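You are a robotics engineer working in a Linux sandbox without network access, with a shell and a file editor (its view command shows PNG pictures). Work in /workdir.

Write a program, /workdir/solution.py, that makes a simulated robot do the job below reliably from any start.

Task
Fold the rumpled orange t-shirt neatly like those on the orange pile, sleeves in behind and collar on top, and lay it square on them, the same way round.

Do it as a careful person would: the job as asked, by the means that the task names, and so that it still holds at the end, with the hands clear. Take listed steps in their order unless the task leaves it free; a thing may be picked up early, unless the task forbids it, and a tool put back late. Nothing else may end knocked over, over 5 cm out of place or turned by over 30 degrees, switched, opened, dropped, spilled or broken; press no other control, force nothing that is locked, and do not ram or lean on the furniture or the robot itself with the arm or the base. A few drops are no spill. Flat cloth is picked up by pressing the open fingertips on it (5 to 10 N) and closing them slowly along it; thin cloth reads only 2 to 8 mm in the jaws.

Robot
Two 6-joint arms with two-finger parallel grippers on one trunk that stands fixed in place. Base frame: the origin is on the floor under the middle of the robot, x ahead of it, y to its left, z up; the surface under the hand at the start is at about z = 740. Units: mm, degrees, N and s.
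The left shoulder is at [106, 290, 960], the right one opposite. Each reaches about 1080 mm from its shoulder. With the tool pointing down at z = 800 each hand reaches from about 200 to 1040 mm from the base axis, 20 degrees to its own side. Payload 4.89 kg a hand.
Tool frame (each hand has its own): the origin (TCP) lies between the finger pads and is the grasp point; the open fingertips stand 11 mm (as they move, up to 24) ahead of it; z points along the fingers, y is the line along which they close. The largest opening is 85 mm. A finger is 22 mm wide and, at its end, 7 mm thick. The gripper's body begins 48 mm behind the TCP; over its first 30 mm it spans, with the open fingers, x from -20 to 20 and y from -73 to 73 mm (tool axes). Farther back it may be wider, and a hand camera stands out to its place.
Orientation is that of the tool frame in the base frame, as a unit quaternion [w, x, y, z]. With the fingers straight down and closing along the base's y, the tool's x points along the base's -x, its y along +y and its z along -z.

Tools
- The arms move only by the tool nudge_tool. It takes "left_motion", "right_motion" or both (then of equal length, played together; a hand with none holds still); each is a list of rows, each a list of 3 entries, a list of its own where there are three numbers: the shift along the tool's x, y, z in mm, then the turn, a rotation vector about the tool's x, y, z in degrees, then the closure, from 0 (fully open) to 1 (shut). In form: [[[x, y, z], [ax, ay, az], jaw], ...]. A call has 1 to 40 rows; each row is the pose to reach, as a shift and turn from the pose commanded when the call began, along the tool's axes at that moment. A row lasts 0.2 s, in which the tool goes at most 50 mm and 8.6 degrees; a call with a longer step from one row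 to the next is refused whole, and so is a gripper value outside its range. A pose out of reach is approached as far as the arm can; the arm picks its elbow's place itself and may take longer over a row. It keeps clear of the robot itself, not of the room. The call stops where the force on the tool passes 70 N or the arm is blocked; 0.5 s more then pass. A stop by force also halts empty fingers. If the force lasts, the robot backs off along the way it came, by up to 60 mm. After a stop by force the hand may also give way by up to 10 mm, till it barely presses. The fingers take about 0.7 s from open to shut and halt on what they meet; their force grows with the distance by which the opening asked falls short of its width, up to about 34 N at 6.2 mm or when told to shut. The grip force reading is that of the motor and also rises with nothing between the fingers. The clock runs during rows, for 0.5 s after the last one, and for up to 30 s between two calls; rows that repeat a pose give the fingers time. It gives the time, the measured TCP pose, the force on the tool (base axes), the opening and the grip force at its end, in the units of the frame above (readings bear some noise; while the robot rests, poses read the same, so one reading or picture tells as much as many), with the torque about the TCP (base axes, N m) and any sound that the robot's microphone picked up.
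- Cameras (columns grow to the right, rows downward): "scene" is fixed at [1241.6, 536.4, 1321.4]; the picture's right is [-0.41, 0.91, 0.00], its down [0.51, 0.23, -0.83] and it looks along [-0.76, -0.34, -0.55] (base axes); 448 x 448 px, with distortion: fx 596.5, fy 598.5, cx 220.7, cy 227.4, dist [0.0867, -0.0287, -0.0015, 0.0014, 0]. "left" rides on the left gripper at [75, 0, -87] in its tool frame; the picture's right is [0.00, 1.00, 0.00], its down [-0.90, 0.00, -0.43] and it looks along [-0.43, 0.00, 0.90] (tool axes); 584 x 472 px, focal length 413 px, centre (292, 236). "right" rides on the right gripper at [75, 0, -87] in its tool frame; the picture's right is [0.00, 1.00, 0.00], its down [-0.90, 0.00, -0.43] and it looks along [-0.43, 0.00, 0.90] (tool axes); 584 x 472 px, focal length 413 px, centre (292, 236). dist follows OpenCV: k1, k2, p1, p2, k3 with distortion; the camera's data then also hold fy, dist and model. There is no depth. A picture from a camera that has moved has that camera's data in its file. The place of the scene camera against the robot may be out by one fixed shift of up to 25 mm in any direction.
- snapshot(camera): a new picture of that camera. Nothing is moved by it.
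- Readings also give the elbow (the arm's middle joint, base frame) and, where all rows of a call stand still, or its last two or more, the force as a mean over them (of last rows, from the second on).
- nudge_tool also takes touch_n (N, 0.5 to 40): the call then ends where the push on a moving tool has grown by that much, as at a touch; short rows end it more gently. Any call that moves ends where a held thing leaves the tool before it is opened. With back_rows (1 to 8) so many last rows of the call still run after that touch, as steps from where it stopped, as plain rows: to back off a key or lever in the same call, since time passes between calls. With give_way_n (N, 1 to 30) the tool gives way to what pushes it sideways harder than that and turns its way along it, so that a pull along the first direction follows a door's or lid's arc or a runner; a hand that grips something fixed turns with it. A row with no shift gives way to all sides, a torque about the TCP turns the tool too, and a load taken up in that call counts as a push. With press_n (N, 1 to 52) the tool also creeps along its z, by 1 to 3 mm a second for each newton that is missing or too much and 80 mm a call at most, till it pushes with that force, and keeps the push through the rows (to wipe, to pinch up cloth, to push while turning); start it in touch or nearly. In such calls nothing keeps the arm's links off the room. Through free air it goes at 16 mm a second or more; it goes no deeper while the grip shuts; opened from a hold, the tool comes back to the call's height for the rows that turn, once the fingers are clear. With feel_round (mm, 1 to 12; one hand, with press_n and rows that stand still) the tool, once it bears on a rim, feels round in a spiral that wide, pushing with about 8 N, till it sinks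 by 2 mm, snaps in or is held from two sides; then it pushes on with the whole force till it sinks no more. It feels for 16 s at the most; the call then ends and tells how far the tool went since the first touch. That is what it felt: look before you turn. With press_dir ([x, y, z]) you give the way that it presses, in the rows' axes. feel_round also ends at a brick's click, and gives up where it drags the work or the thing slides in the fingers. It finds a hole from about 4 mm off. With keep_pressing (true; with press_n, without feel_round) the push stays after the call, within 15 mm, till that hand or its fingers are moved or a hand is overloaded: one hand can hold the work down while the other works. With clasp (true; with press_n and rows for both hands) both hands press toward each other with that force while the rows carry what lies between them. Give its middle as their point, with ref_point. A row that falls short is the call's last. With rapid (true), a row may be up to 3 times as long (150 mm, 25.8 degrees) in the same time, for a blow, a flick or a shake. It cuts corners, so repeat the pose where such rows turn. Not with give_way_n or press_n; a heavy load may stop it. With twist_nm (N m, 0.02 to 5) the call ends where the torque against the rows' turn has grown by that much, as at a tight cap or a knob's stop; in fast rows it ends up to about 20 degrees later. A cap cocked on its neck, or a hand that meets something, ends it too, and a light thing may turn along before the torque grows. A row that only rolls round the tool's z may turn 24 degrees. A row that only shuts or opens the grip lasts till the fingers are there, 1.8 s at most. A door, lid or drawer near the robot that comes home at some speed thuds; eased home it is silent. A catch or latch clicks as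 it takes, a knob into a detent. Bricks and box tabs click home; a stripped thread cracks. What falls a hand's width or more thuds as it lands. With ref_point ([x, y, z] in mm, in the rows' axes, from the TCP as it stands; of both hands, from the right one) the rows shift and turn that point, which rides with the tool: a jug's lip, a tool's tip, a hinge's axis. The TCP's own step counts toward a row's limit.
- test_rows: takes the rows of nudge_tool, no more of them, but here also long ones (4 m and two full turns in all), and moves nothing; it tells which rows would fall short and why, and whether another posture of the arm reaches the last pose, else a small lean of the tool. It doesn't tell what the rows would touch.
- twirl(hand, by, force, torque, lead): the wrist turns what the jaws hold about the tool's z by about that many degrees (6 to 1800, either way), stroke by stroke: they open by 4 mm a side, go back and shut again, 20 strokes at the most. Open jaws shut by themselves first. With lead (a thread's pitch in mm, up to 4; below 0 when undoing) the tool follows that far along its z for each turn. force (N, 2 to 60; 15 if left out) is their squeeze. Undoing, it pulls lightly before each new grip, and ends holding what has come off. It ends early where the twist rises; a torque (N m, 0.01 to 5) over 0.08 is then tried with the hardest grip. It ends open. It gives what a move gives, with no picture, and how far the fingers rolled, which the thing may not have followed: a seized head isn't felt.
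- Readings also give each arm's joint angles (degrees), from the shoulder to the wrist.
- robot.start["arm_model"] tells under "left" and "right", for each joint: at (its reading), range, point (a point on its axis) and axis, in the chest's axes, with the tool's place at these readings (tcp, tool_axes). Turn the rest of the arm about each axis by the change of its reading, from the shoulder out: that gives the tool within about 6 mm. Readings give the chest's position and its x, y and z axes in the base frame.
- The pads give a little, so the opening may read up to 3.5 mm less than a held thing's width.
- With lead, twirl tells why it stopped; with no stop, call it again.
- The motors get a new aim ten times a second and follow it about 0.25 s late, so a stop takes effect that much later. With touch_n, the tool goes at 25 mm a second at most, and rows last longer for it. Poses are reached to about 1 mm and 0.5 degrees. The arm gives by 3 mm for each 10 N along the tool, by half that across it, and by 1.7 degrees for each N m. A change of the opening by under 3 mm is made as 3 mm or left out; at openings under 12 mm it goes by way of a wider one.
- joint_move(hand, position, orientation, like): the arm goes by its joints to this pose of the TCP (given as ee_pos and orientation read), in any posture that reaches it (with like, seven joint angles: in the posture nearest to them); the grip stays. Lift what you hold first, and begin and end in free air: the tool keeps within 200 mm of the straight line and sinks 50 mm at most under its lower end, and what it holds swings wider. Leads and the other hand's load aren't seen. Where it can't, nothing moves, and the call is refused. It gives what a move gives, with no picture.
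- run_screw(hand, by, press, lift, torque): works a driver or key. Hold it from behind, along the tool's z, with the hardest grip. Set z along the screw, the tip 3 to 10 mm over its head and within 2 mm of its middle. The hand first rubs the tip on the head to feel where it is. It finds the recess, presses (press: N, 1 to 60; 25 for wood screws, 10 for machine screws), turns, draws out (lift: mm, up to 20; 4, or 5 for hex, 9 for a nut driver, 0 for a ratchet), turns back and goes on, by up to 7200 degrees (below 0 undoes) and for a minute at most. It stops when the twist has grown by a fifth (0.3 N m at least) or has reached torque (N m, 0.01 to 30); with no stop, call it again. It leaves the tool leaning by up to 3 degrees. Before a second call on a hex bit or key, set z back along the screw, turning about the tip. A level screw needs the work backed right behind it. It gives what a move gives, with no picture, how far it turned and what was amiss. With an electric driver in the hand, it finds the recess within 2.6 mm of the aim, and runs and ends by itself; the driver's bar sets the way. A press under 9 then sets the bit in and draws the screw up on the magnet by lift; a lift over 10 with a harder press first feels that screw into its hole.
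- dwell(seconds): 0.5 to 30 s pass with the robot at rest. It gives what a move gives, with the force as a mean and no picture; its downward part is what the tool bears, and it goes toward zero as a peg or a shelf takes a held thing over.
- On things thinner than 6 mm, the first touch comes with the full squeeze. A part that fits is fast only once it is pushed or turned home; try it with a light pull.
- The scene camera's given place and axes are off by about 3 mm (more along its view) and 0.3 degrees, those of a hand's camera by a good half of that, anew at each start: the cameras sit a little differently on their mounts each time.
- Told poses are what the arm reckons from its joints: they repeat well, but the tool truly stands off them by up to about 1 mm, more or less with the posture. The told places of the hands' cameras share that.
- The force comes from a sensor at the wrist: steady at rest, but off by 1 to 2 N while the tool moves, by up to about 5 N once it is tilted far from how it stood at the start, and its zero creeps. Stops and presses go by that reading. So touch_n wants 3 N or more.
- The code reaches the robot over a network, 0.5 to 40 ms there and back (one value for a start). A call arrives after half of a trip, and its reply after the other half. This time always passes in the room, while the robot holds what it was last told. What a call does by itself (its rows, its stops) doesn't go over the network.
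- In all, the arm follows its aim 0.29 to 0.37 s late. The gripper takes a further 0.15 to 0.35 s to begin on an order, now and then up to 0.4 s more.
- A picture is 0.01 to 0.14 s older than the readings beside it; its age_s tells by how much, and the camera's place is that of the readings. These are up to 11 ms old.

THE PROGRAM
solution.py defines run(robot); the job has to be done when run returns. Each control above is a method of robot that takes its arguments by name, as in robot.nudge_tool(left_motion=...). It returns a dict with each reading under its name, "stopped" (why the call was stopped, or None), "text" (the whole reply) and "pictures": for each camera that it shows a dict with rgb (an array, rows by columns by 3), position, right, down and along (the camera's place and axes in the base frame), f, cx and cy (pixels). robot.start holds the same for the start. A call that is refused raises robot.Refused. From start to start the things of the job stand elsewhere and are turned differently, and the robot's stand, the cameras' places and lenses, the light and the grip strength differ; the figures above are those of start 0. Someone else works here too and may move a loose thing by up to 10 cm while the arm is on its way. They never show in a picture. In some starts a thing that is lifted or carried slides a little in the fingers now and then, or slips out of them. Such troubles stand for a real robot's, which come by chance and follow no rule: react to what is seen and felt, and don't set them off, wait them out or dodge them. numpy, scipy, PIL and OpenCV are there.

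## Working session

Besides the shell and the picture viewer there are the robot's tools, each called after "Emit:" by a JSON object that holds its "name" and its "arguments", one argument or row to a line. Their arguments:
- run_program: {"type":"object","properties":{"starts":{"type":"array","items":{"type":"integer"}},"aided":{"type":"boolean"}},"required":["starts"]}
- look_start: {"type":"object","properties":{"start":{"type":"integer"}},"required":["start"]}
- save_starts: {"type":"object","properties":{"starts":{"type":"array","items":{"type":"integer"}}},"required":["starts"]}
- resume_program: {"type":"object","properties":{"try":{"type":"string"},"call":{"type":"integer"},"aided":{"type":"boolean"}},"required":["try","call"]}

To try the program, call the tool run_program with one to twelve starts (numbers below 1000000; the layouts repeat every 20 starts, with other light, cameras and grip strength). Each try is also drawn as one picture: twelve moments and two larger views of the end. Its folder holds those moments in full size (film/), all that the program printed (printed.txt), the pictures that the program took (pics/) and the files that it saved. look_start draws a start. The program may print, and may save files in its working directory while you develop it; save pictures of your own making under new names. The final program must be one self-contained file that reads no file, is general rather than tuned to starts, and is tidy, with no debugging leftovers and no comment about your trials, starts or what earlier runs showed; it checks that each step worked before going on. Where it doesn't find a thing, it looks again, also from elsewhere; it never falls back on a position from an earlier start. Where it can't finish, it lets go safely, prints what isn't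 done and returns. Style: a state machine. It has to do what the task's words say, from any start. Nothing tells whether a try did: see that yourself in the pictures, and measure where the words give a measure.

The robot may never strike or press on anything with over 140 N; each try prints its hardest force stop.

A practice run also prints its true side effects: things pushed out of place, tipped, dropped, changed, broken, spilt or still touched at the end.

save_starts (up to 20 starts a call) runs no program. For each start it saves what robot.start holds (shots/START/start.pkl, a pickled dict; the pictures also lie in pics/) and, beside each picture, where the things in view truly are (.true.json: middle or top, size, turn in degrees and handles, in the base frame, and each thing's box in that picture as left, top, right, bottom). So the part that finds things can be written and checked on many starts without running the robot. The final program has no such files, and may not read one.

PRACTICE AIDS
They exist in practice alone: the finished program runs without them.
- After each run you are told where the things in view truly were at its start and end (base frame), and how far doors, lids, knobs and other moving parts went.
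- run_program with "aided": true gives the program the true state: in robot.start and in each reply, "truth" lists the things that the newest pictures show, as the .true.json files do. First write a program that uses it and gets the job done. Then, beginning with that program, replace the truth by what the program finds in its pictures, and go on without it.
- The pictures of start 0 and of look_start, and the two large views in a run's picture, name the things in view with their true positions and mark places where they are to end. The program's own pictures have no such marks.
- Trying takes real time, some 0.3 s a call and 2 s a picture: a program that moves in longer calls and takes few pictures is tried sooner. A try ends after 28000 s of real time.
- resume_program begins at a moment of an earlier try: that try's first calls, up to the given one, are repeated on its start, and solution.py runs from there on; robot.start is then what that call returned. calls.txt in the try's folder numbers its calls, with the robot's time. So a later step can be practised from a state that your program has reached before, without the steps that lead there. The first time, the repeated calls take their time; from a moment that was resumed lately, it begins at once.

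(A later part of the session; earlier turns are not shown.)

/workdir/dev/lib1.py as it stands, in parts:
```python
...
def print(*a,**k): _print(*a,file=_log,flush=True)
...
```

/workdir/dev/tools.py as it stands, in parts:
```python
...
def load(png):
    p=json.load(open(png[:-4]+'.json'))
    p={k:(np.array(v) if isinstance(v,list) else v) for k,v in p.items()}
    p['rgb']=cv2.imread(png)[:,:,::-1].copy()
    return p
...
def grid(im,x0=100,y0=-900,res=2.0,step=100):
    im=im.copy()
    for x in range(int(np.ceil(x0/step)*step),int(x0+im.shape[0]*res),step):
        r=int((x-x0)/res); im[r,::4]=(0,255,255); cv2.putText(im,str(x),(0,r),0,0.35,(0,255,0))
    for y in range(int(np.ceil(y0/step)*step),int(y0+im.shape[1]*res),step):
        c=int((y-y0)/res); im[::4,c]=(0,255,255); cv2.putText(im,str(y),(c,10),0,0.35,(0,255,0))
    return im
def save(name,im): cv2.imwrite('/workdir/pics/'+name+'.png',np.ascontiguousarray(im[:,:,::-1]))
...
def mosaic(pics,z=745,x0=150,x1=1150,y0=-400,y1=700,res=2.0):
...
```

View /workdir/pics/o.png

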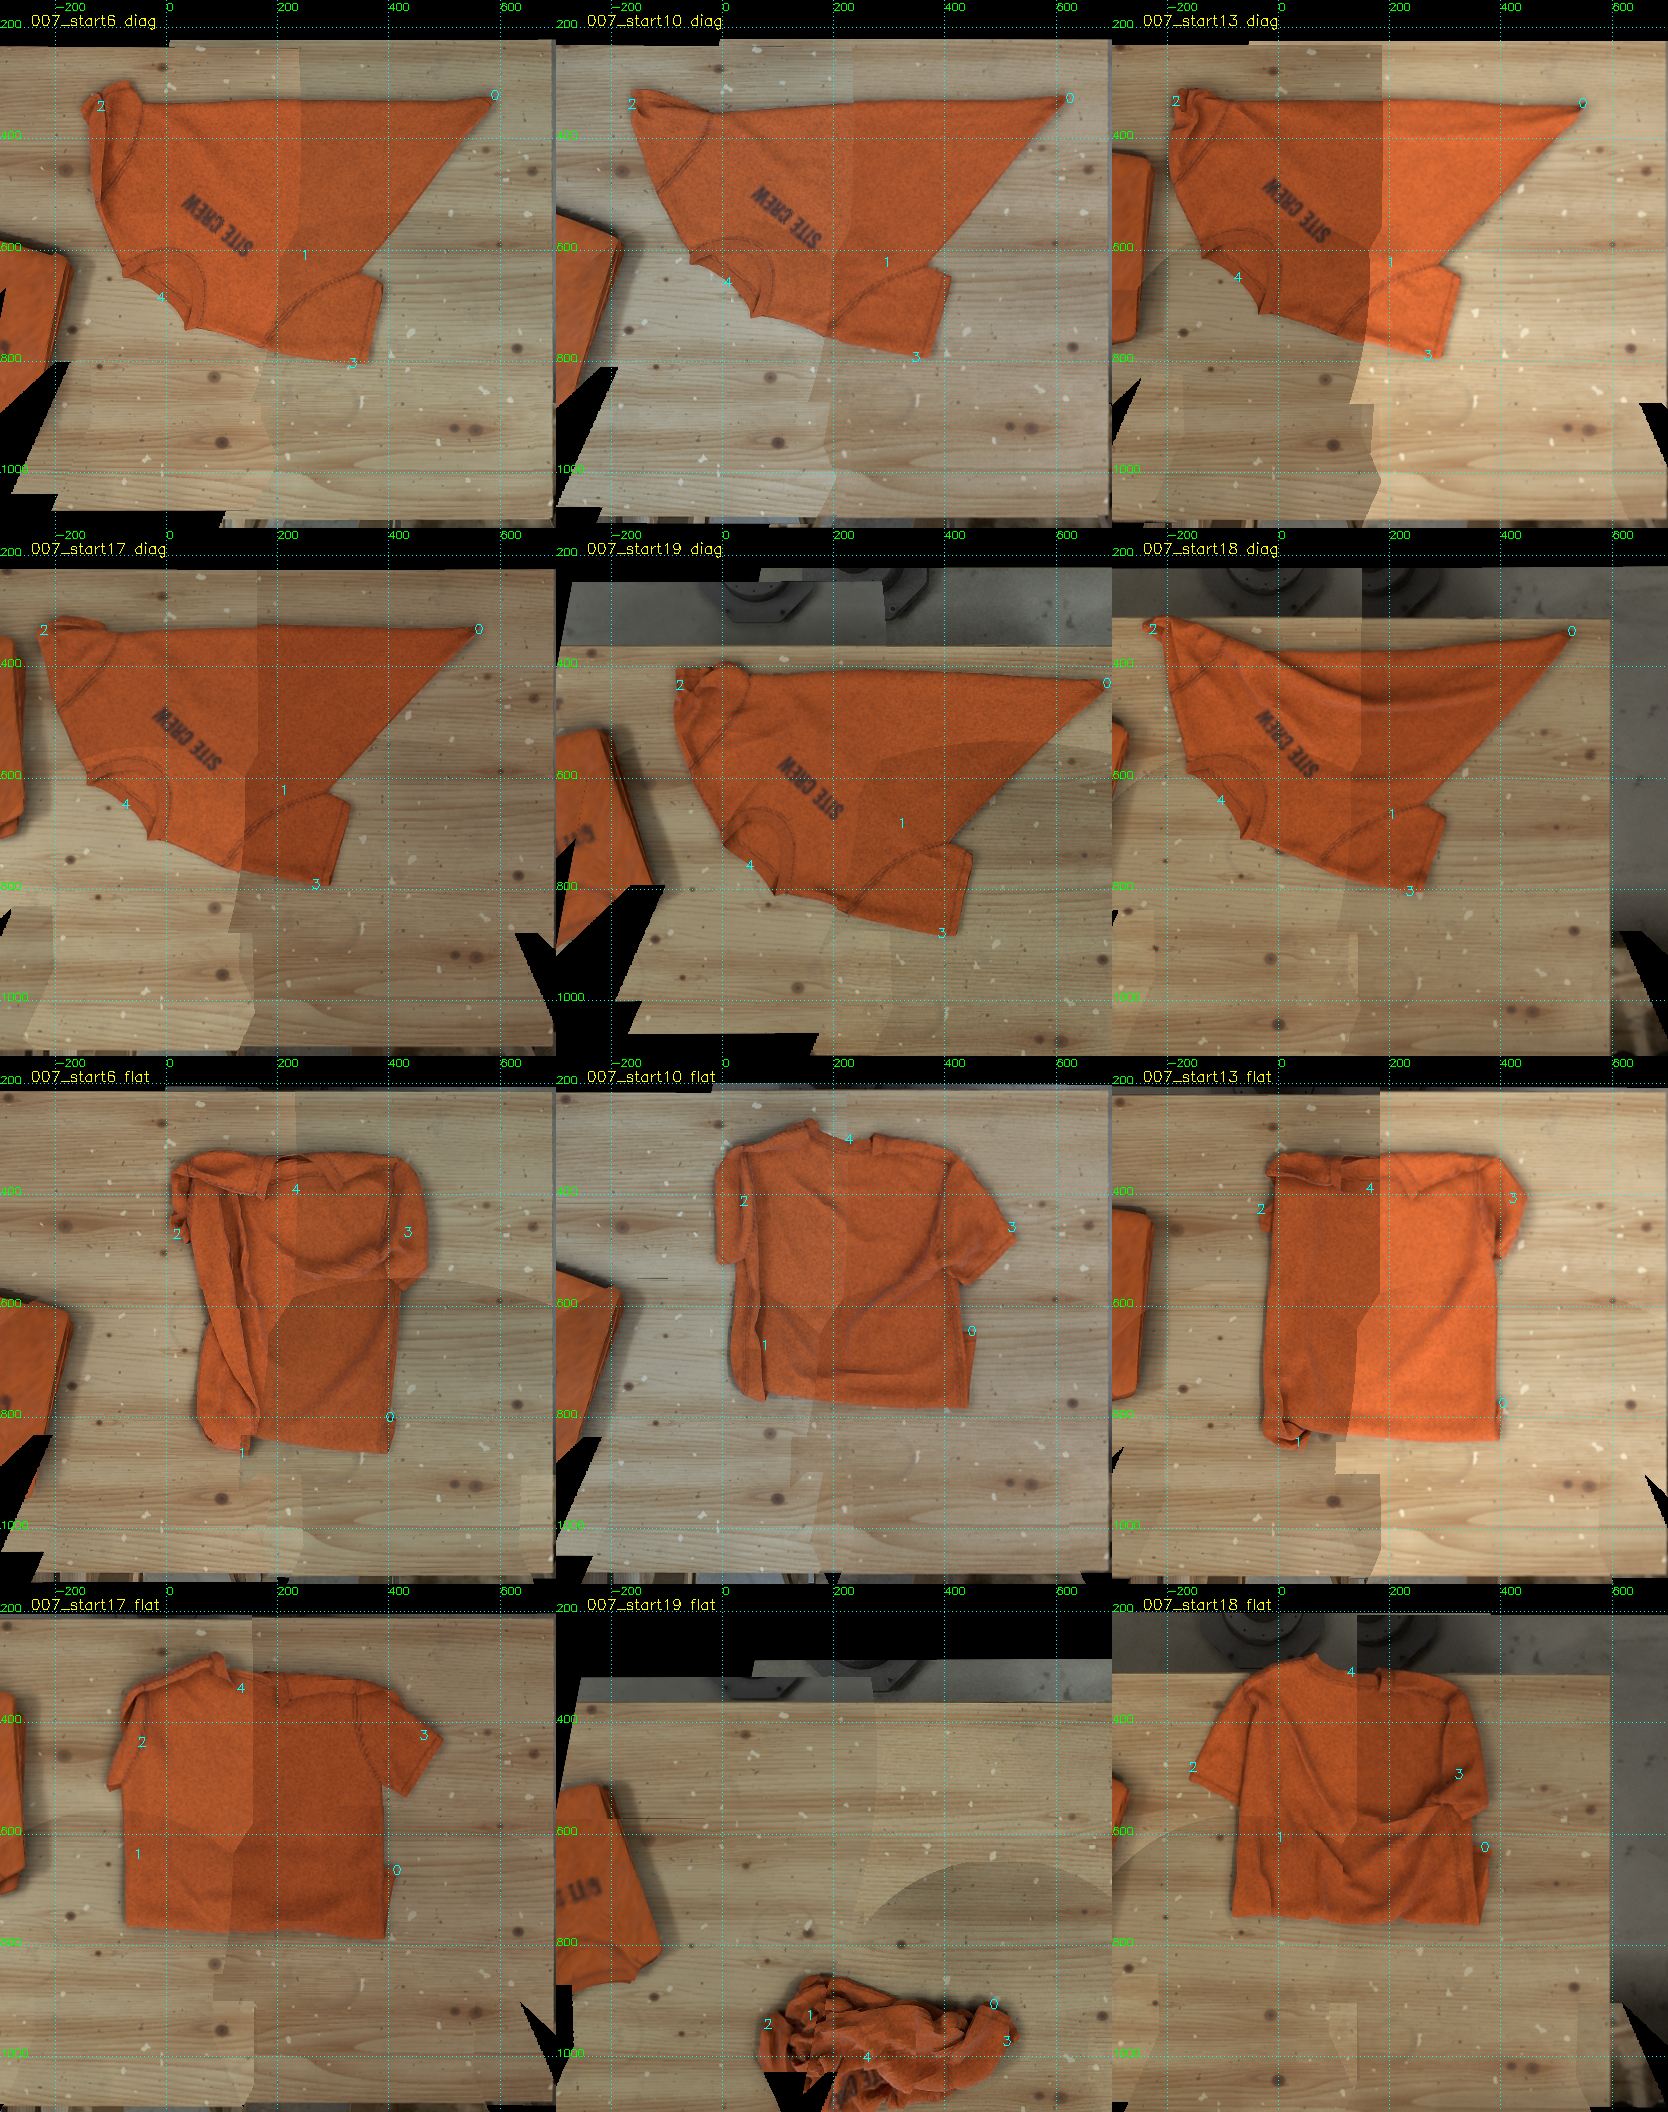

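```bash
cd /workdir; cat > solution.py <<'EOF'
import time
def run(robot):
    print("t0", time.strftime("%X"), robot.start["clock"], list(robot.start["pictures"]), "arm_model" in robot.start)
    for i in range(8): robot.snapshot(camera="left")
    print("t1", time.strftime("%X"))
EOF
grep -h "pinch" runs/007_*/log.txt | cut -c1-40 | head -0; for s in 6 10 13 17 19 18; do grep -B1 -h pinch runs/007_start$s/log.txt | grep -v '^--' | awk '{gsub(/[\[s]/,"",$2); if ($4=="down") t=$2; else printf "%.1f ", $2-t}'; echo; done
```

```text
3.2 8.4 8.4 12.5 
3.3 8.2 8.3 7.9 
4.4 3.7 3.6 3.8 
8.0 8.1 8.1 3.5 
3.2 3.2 8.2 3.6 
3.4 4.0 7.8 4.5 
```

Emit:
{"name": "resume_program", "arguments": {
  "try": "runs/007_start13",
  "call": 6
}}

```text
start 13: the program ran to its end; ended at 4 s after 8 calls; force stops 0; side effects: none; picture: runs/008_start13/film.png
truly, at the start (base frame, mm): orange t-shirt middle [614.0, -75.0, 781.0], its own corners (two of the hem, then the upper outer ends) [[501.0, 12.0, 742.0], [621.0, -58.0, 741.0], [507.0, -119.0, 743.0], [576.0, 22.0, 741.0]], the middle of its top edge [743.0, -132.0, 749.0], 13% lying open; folded orange t-shirt middle [592.0, -372.0, 769.0], turned -95.0 degrees; folded orange t-shirt middle [608.0, -386.0, 749.0], turned -97.0 degrees
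truly, at the end (base frame, mm): orange t-shirt middle [614.0, -75.0, 781.0], its own corners (two of the hem, then the upper outer ends) [[501.0, 12.0, 742.0], [621.0, -58.0, 741.0], [507.0, -119.0, 743.0], [576.0, 22.0, 741.0]], the middle of its top edge [743.0, -132.0, 749.0], 13% lying open
t0 21:34:02 4.0 ['right'] True
t1 21:34:08
```

Emit:
{"name": "resume_program", "arguments": {
  "try": "runs/007_start17",
  "call": 6
}}

```text
start 17: the program ran to its end; ended at 4 s after 8 calls; force stops 0; side effects: none; picture: runs/009_start17/film.png
truly, at the start (base frame, mm): orange t-shirt middle [628.0, -61.0, 781.0], its own corners (two of the hem, then the upper outer ends) [[521.0, 33.0, 742.0], [636.0, -45.0, 741.0], [519.0, -98.0, 743.0], [596.0, 39.0, 741.0]], the middle of its top edge [753.0, -125.0, 749.0], 13% lying open; folded orange t-shirt middle [545.0, -388.0, 769.0], turned -93.0 degrees; folded orange t-shirt middle [562.0, -400.0, 749.0], turned -96.0 degrees
truly, at the end (base frame, mm): orange t-shirt middle [628.0, -61.0, 781.0], its own corners (two of the hem, then the upper outer ends) [[521.0, 33.0, 742.0], [636.0, -45.0, 741.0], [519.0, -98.0, 743.0], [596.0, 39.0, 741.0]], the middle of its top edge [753.0, -125.0, 749.0], 13% lying open
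t0 21:35:21 3.8 ['right'] True
t1 21:35:28
```

Emit:
{"name": "resume_program", "arguments": {
  "try": "runs/007_start17",
  "call": 6
}}

```text
start 17: the program ran to its end; ended at 4 s after 8 calls; force stops 0; side effects: none; picture: runs/010_start17/film.png
truly, at the start (base frame, mm): orange t-shirt middle [628.0, -61.0, 781.0], its own corners (two of the hem, then the upper outer ends) [[521.0, 33.0, 742.0], [636.0, -45.0, 741.0], [519.0, -98.0, 743.0], [596.0, 39.0, 741.0]], the middle of its top edge [753.0, -125.0, 749.0], 13% lying open; folded orange t-shirt middle [545.0, -388.0, 769.0], turned -93.0 degrees; folded orange t-shirt middle [562.0, -400.0, 749.0], turned -96.0 degrees
truly, at the end (base frame, mm): orange t-shirt middle [628.0, -61.0, 781.0], its own corners (two of the hem, then the upper outer ends) [[521.0, 33.0, 742.0], [636.0, -45.0, 741.0], [519.0, -98.0, 743.0], [596.0, 39.0, 741.0]], the middle of its top edge [753.0, -125.0, 749.0], 13% lying open
t0 21:36:05 3.8 ['right'] True
t1 21:36:13
```

```bash
cd /workdir/dev; cat > t1.py <<'EOF'
from tools import *
ims=[]
for r in ('007_start10','007_start19','007_start17'):
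    pics,t=pickle.load(open(f'/workdir/runs/{r}/survey_diag.pkl','rb'))
    k=dict(x0=250,x1=950,y0=-300,y1=750,res=1.0)
    im=mosaic(pics,z=743,**k).astype(float)
    m=(im[...,0]/(im[...,1]+1)>1.75).astype('u1')
    c=max(cv2.findContours(m,0,1)[0],key=cv2.contourArea)
    P=cv2.approxPolyDP(c,4,True)[:,0,::-1]+[250,-300]
    H=P[np.argmax(P[:,1])]
    d=np.linalg.norm(P-H,axis=1)
    cand=[p for p in P if 380<np.linalg.norm(p-H)<420 and p[0]>H[0]+200]
    A=min(cand,key=lambda p:p[1]); U=(A-H)/np.linalg.norm(A-H); V=np.array([U[1],-U[0]])
    print(r,[(int((p-H)@U),int((p-H)@V)) for p in P]); print('  truth',[(int((np.array(p[:2])-H)@U),int((np.array(p[:2])-H)@V)) for p in t['own_corners']+[t['neck']]])
    if r=='007_start10':
        uu,vv=np.meshgrid(np.arange(720,-20,-1.),np.arange(-150,700.),indexing='ij')
        W=H+uu[...,None]*U+vv[...,None]*V
        a=cv2.remap(im.astype('u1'),(W[...,1]+300).astype('f4'),(W[...,0]-250).astype('f4'),1)
p=load('/workdir/shots/13/pics/000_right.png'); p['rgb']=pickle.load(open('/workdir/shots/13/start.pkl','rb'))['pictures']['right']['rgb']
pics,t=pickle.load(open('/workdir/runs/007_start13/survey_heap.pkl','rb'))
b=grid(mosaic(pics+[p],z=779,x0=250,x1=990,y0=-600,y1=100,res=1.0),250,-600,1.0)
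save('o',np.hstack([a,b]))
EOF
python3 t1.py; grep -h -E "down|pinch" ../runs/007_start1[0379]/log.txt | cut -c1-140 | head -24
```

```text
007_start10 [(534, 573), (604, 458), (599, 456), (613, 437), (647, 342), (665, 325), (651, 300), (645, 245), (652, 204), (668, 179), (634, 136), (612, 90), (611, 67), (595, 21), (520, -107), (495, -101), (382, -46), (393, 0), (0, 0), (93, 99), (247, 282), (271, 300), (436, 471), (461, 559), (485, 596), (496, 605)]
  truth [(0, -5), (435, 56), (515, 590), (533, -94), (648, 252)]
007_start19 [(597, 506), (621, 470), (652, 402), (682, 299), (696, 278), (684, 211), (692, 149), (673, 137), (640, 88), (624, 36), (553, -78), (512, -128), (388, -47), (402, 0), (145, 4), (0, 0), (4, 16), (267, 300), (446, 462), (451, 491), (462, 512), (484, 520), (535, 563), (562, 531)]
  truth [(0, 2), (439, 82), (549, 538), (527, -109), (687, 218)]
007_start17 [(550, 575), (622, 462), (668, 348), (687, 326), (675, 304), (665, 240), (670, 203), (686, 178), (662, 145), (617, 18), (611, 19), (527, -115), (394, -47), (406, 0), (0, 0), (103, 105), (260, 287), (277, 296), (442, 462), (459, 484), (455, 500), (495, 565), (534, 580)]
  truth [(5, -4), (456, 58), (536, 570), (542, -98), (667, 251)]
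#10 [9.4s 23r] down  l:[444, 60, 771] F[0.4, 0.2, 0.9] w28.4 r:[450, -400, 1100] F[0.2, 0.3, 0.2] w85.2
#11 [12.7s 74r] pinch  l:[444, 59, 767] F[-0.5, 0.4, 8.0] w2.4 r:[450, -400, 1100] F[0.7, -0.1, 0.2] w85.2
#18 [24.8s 276r] down  l:[481, 530, 899] F[0.2, -0.3, -0.5] w2.4 r:[520, -137, 770] F[-0.7, -0.3, 0.9] w40.0
#19 [33.0s 448r] pinch  l:[481, 530, 899] F[0.3, -0.3, -0.1] w2.4 r:[519, -137, 768] F[-0.1, 1.4, 7.3] w3.6
#40 [58.8s 710r] down  l:[730, 175, 766] F[0.6, -0.3, 0.8] w39.6 r:[501, -82, 766] F[0.4, 0.2, 0.6] w39.6
#41 [67.1s 885r] pinch  l:[730, 175, 766] F[-1.0, 0.1, 6.6] w3.2 r:[502, -82, 766] F[0.1, 0.9, 6.7] w3.6
#56 [87.5s 1167r] down  l:[492, 478, 767] F[-0.1, -0.1, 0.8] w38.8 r:[718, -30, 1087] F[-0.3, 0.3, -0.6] w85.2
#57 [95.4s 1258r] pinch  l:[493, 478, 767] F[-1.2, -0.6, 6.2] w4.4 r:[719, -30, 1087] F[-0.2, 0.3, -0.1] w85.2
#10 [9.1s 23r] down  l:[511, 4, 771] F[0.0, 0.5, 0.5] w28.3 r:[450, -400, 1100] F[0.1, 0.1, 0.1] w85.2
#11 [13.5s 88r] pinch  l:[512, 3, 767] F[-1.0, -1.0, 6.6] w2.4 r:[450, -400, 1100] F[0.2, 0.1, 0.1] w85.2
#18 [25.4s 285r] down  l:[479, 481, 897] F[0.1, -0.6, -0.1] w2.4 r:[516, -171, 770] F[0.1, -0.2, 1.1] w40.4
#19 [29.1s 353r] pinch  l:[479, 481, 897] F[0.1, -0.7, -0.4] w2.4 r:[516, -171, 769] F[1.1, 0.2, 7.6] w4.3
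#37 [52.2s 597r] down  l:[722, 94, 766] F[-0.1, -0.3, 0.0] w39.1 r:[494, -134, 767] F[0.1, -0.3, 0.2] w38.9
#38 [55.8s 663r] pinch  l:[722, 94, 766] F[0.5, 0.2, 7.0] w3.6 r:[494, -134, 766] F[-1.3, 1.7, 7.2] w4.0
#52 [77.2s 915r] down  l:[442, 380, 766] F[-1.1, 0.2, 3.0] w39.1 r:[728, -51, 1087] F[-0.1, -0.4, -0.2] w85.2
#53 [81.0s 990r] pinch  l:[442, 380, 768] F[0.3, -0.3, 6.4] w3.1 r:[728, -51, 1087] F[-0.1, -0.4, -0.2] w85.2
#10 [9.1s 23r] down  l:[531, 24, 771] F[-0.7, 0.7, 1.0] w27.5 r:[450, -400, 1100] F[0.1, 0.4, 0.0] w85.3
#11 [17.1s 142r] pinch  l:[532, 24, 768] F[-0.1, -0.3, 7.1] w2.7 r:[450, -400, 1100] F[0.1, 0.3, 0.1] w85.3
#18 [28.9s 352r] down  l:[479, 455, 899] F[0.1, -0.2, -0.3] w2.4 r:[571, -204, 769] F[0.4, 0.1, 1.0] w40.1
#19 [37.0s 512r] pinch  l:[479, 455, 899] F[-0.1, -0.3, -0.2] w2.4 r:[571, -204, 768] F[0.3, -0.5, 7.1] w2.7
#40 [61.8s 747r] down  l:[722, 92, 768] F[-0.2, -0.4, 0.5] w39.1 r:[494, -152, 768] F[-0.2, 0.0, 0.6] w39.1
#41 [69.9s 928r] pinch  l:[722, 92, 768] F[-1.8, 0.1, 7.9] w4.1 r:[494, -152, 767] F[-0.8, 0.8, 7.1] w4.8
#56 [91.1s 1271r] down  l:[457, 423, 767] F[-0.6, 0.3, 0.3] w39.4 r:[730, -76, 1106] F[-1.2, 0.0, 0.6] w85.3
#57 [94.6s 1336r] pinch  l:[457, 423, 767] F[0.9, -1.1, 6.0] w3.1 r:[730, -76, 1106] F[-1.3, 0.1, 0.5] w85.3
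```

View /workdir/pics/o.png

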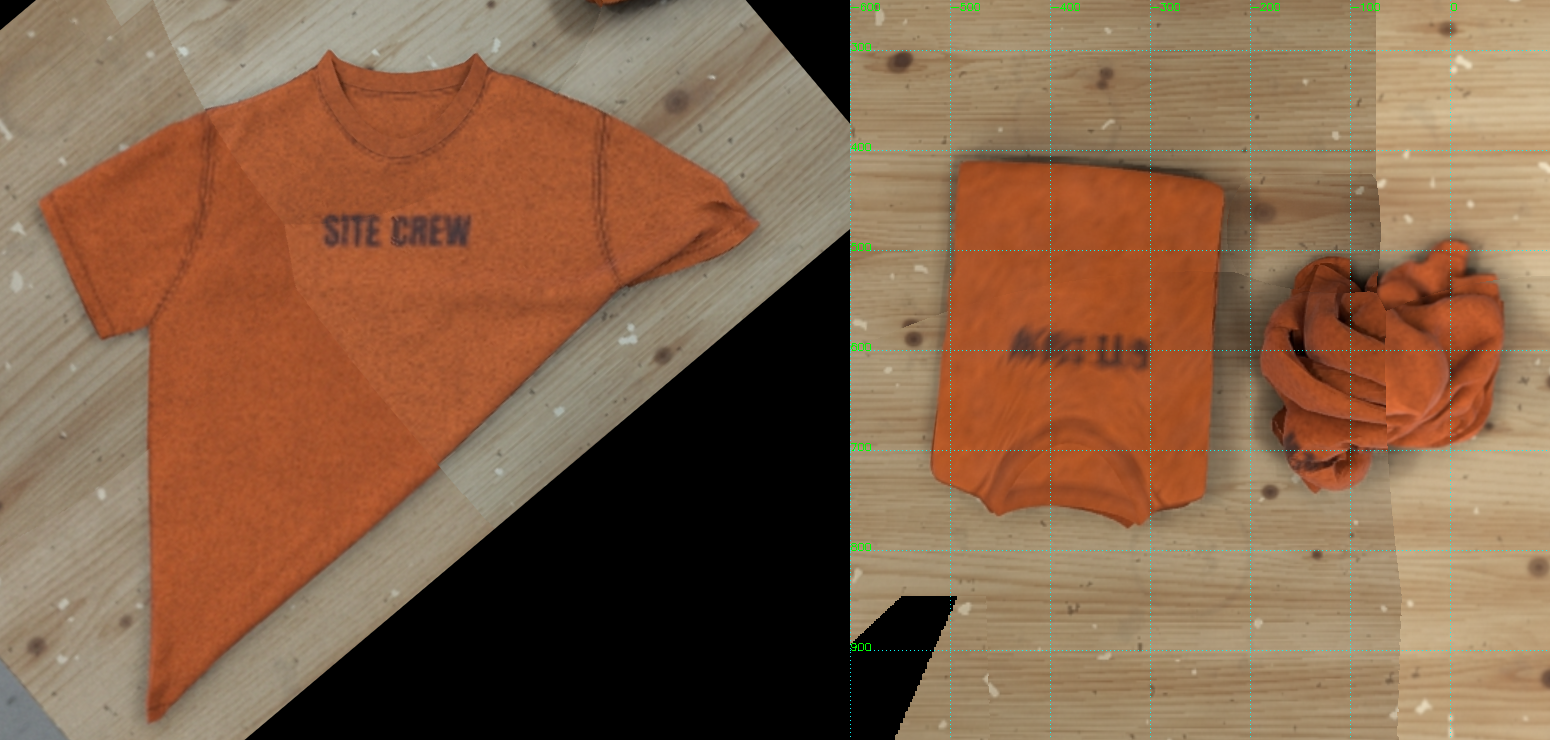

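```bash
cd /workdir; ls; ls dev runs pics | head -120; cat dev/lib1.py
```

```text
dev
pics
runs
shots
solution.py
start0
dev:
e1.py
e2.py
e3.py
kin.py
lib0.py
lib1.py
t1.py
tools.py

pics:
o.png
ov0.png
ov1.png
s.png

runs:
002_start1
003_start0
004_start0
004_start1
004_start11
004_start14
004_start15
004_start16
004_start18
004_start19
004_start2
004_start4
004_start6
004_start9
005_start1
006_start1
006_start10
006_start13
006_start17
006_start19
006_start6
007_start10
007_start13
007_start17
007_start18
007_start19
007_start6
008_start13
009_start17
010_start17
import time, pickle, os
_log=open("log.txt","w") if __name__!="lib1" else None
_print=print
def print(*a,**k): _print(*a,file=_log,flush=True)
import numpy as np, cv2
from scipy.spatial.transform import Rotation as Rot

HANDS = ("left", "right")
OTHER = {"left": "right", "right": "left"}
SIDE = {"left": 1.0, "right": -1.0}
DOWN = np.array([[-1.0, 0, 0], [0, 1, 0], [0, 0, -1]])
UP = np.array([0, 0, 1.0])
TZ = 740.0

def rz(a): return Rot.from_euler("z", a, degrees=True).as_matrix()
def ry(a): return Rot.from_euler("y", a, degrees=True).as_matrix()
def rx(a): return Rot.from_euler("x", a, degrees=True).as_matrix()
def q2m(q): return Rot.from_quat([q[1], q[2], q[3], q[0]]).as_matrix()
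def unit(v):
    v = np.asarray(v, float); return v / np.linalg.norm(v)
def frame(z, x):
    z = unit(z); x = np.asarray(x, float); x = unit(x - (x @ z) * z)
    return np.column_stack([x, np.cross(z, x), z])
def at(xy, z): return np.array([xy[0], xy[1], z], float)
CAM_P = np.array([75.0, 0, -87]); CAM_A = unit([-0.43, 0, 0.903])
def cam_pose(eye, target, up=(0, 0, 1)):
    Rc = frame(np.asarray(target, float) - eye, up)
    R = Rc @ frame(CAM_A, [1, 0, 0]).T
    return np.asarray(eye, float) - R @ CAM_P, R

def ik(hand, p, R):
    M = np.diag([1, SIDE[hand], 1.0]); p = M @ np.asarray(p, float); R = M @ R @ M
    z = R[:, 2]; W = p - 242 * z - np.array([60, 420, 960.])
    rho = np.hypot(W[0], W[1])
    if rho < 150: return None, 9999
    psi = np.arctan2(W[1], W[0]) + np.arcsin(134 / rho)
    l = np.array([-np.sin(psi), np.cos(psi), 0]); r = np.array([np.cos(psi), np.sin(psi), 0])
    a = unit(np.cross(z, l))
    P = W - 100 * a; u, v = P @ r, P[2]; d = np.hypot(u, v)
    if d > 816.9: return None, d
    q3 = np.arccos((d * d - 425**2 - 392**2) / (2 * 425 * 392))
    q2 = np.arctan2(u, v) - np.arctan2(392 * np.sin(q3), 425 + 392 * np.cos(q3))
    q4 = q2 + q3 + np.arctan2(a[2], a @ r)
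    e = -R[:, 0]
    return np.degrees([-psi, q2, q3, q4, np.arccos(-z @ l), np.arctan2(np.cross(a, e) @ (-z), a @ e)]), d
def radial(hand, p): return unit([p[0] - 60, p[1] - 420 * SIDE[hand], 0])
def tilted(hand, p, yaw, t):
    return Rot.from_rotvec(np.cross(radial(hand, p), UP) * t, degrees=True).as_matrix() @ rz(yaw) @ DOWN
def reach(hand, p, yaw=0.0, t0=0):
    best = None
    for t in range(t0, 111, 3):
        R = tilted(hand, p, yaw, t); d = ik(hand, p, R)[1]
        if d < 800: return R
        if best is None or d < best[0]: best = (d, R)
    print("   out of reach", hand, np.round(p), round(best[0]))
    return best[1]
def wrap(a, m=180): return (a + m / 2) % m - m / 2
def tip(w): return 24.0 - 57 * (1 - np.sqrt(1 - (max(w / 2 - 6, 0) / 57) ** 2))

class Bot:
    def __init__(s, robot):
        s.robot = robot
        s.r = dict(robot.start)
        s.jaw = {h: (0.0 if s.r[h + "_width"] > 80 else 1.0 if s.r[h+"_width"] < 15 else 1 - s.r[h+"_width"]/85) for h in HANDS}
        s.cmd = {h: (s.pos(h), s.rot(h)) for h in HANDS}
        s.t0 = time.time(); s.calls = 0
    def take(s, r):
        s.r.update(r); s.calls += 1
        for k in r:
            if "out of reach" in k or "short" in k: print("   !", k, r[k])
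        return r
    def pos(s, h): return np.array(s.r[h + "_ee_pos"], float)
    def rot(s, h): return q2m(s.r[h + "_orientation"])
    def force(s, h): return np.array(s.r[h + "_ft_force"], float)
    def say(s, tag):
        print(f"#{s.calls} [{s.r['clock']:.1f}s {time.time()-s.t0:.0f}r] {tag}", s.r['stopped'] or "", *[f"{h[0]}:{s.pos(h).round(0).astype(int).tolist()} F{s.force(h).round(1).tolist()} w{s.r[h+'_width']}" for h in HANDS], flush=True)
    def play(s, poses, **kw):
        n = len(next(iter(poses.values())))
        for a in range(0, n, 40):
            args = {}
            for h, L in poses.items():
                p0, R0 = s.cmd[h]
                args[h + "_motion"] = [[(R0.T @ (np.array(p) - p0)).tolist(), Rot.from_matrix(R0.T @ R).as_rotvec(degrees=True).tolist(), float(j)] for p, R, j in L[a:a + 40]]
            r = s.take(s.robot.nudge_tool(**args, **kw))
            for h, L in poses.items():
                p, R, s.jaw[h] = L[a:a + 40][-1]
                s.cmd[h] = (np.array(p, float), R)
                if r["stopped"] or "press_n" in kw or any(k.startswith(h + " hand") for k in r) or np.linalg.norm(s.pos(h) - p) > 12:
                    s.cmd[h] = (s.pos(h), s.rot(h))
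            if r["stopped"]: break
        return r
    def go(s, left=None, right=None, speed=450, acc=1200, hold=0, **kw):
        way = {h: (w if isinstance(w, list) else [w]) for h, w in (("left", left), ("right", right)) if w is not None}
        keys = {h: [s.cmd[h] + (s.jaw[h],)] for h in way}
        for h in way:
            for w in way[h]:
                w = tuple(w) + (None,) * 2
                keys[h].append(tuple(c if v is None else (np.array(v, float) if k < 2 else v) for k, (c, v) in enumerate(zip(keys[h][-1], w))))
        m = len(next(iter(keys.values())))
        seg = [max(max(np.linalg.norm(K[i + 1][0] - K[i][0]), 5.9 * np.degrees(Rot.from_matrix(K[i][1].T @ K[i + 1][1]).magnitude()), 1e-3) for K in keys.values()) for i in range(m - 1)]
        S = np.r_[0, np.cumsum(seg)]; L = S[-1]
        v = min(speed, np.sqrt(L * acc)); T = L / v + v / acc; n = max(1, int(np.ceil(T / 0.2)))
        t = np.arange(1, n + 1) / n * T; ta = v / acc
        d = np.where(t < ta, acc * t * t / 2, np.where(t > T - ta, L - acc * (T - t) ** 2 / 2, v * (t - ta / 2)))
        poses = {h: [] for h in way}
        for x in d:
            i = int(np.clip(np.searchsorted(S, x) - 1, 0, m - 2)); f = min(1.0, (x - S[i]) / seg[i])
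            for h, K in keys.items():
                a, b = K[i], K[i + 1]
                poses[h].append((a[0] + f * (b[0] - a[0]), a[1] @ Rot.from_rotvec(Rot.from_matrix(a[1].T @ b[1]).as_rotvec() * f).as_matrix(), a[2] + f * (b[2] - a[2])))
        for h in way: poses[h] += [poses[h][-1]] * hold
        if np.max(np.diff(np.r_[0, d])) > 49.5: kw["rapid"] = True
        return s.play(poses, **kw)
    def grip(s, **jaws):
        return s.play({h: [s.cmd[h] + (j,)] for h, j in jaws.items()})
    def snap(s, cam):
        return s.take(s.robot.snapshot(camera=cam))["pictures"][cam]
    def shirt(s):
        for t in s.r.get("truth", []):
            if "neck" in t: return t
    def truth(s):
        t = s.shirt()
        if t: print("   truth", *[np.array(t[k]).astype(int).tolist() for k in ("centre", "own_corners", "neck")], t["lies_open"], t["top_z"])
    def pinch(s, spots, w=35, n=7, z=TZ + 5, over=90):
        """spots: hand -> (xy, yaw)"""
        j = 1 - w / 85
        R = {h: reach(h, at(xy, z + 24), yaw) for h, (xy, yaw) in spots.items()}
        P = {h: at(xy, z + 2) - R[h][:, 2] * tip(w) for h, (xy, yaw) in spots.items()}
        s.go(**{h: (P[h] + over * UP, reach(h, P[h] + over * UP, spots[h][1]), j) for h in spots}, speed=600)
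        for h in spots: s.snap(h)
        s.go(**{h: (P[h], R[h], j) for h in spots}, speed=200); s.say("down")
        s.shut(spots, n)
    def shut(s, hands, n=7, rows=4):
        L = {}
        for h in hands:
            j = s.jaw[h]; p, R = s.cmd[h]
            js = [j] * 2 + [j + (1 - j) * (k + 1) / rows for k in range(rows)] + [1, 1]
            L[h] = [(p + R[:, 0] * 0.3 * (k % 2), R, v) for k, v in enumerate(js)]
        s.play(L, **({"press_n": n} if n else {})); s.say("pinch")
    def release(s, hands, away=None, w=40, up=80):
        L = {}
        for h in hands:
            p, R = s.cmd[h]; j = 1 - w / 85
            a = np.zeros(3) if away is None else np.array(away[h], float)
            L[h] = [(p + UP * 0.5 * k, R, j) for k in range(1, 5)] + [(p + UP * (2 + up * f) + a * f, R, j) for f in (0.15, 0.5, 1)]
        s.play(L); s.say("released")
    def held(s, *hands):
        for h in hands:
            if s.r[h + "_width"] < 0.8: raise RuntimeError("lost " + h)
    def view(s, h, x, y, lean=10, zmax=1350):
        R = ry(lean) @ DOWN
        while True:
            for z in range(zmax, 1080, -20):
                p = np.array([x, y, z]) - R @ CAM_P * [1, 1, 0]
                if ik(h, p, R)[1] < 800: return p, R, 0
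            y += 30 * np.sign(420 * SIDE[h] - y); x -= 10
    def survey(s, tag, yc, xs=(400, 640), dy=200):
        pics = []
        if min(s.pos(h)[2] for h in HANDS) < 950: s.go(**{h: (at(s.cmd[h][0], max(s.cmd[h][0][2], 950)), reach(h, at(s.cmd[h][0], max(s.cmd[h][0][2], 950)))) for h in HANDS}, speed=600)
        for x in xs:
            s.go(**{h: s.view(h, x, yc + SIDE[h] * dy) for h in HANDS}, speed=650, hold=1)
            pics += [s.snap(h) for h in HANDS]
        pickle.dump((pics, s.shirt()), open(f"survey_{tag}.pkl", "wb")); s.say("survey " + tag); s.truth()
        return pics
    def via(s, paths, yaw, **kw):
        r = s.go(**{h: [(p, reach(h, p, yaw[h])) for p in P] for h, P in paths.items()}, **kw)
        return r
```

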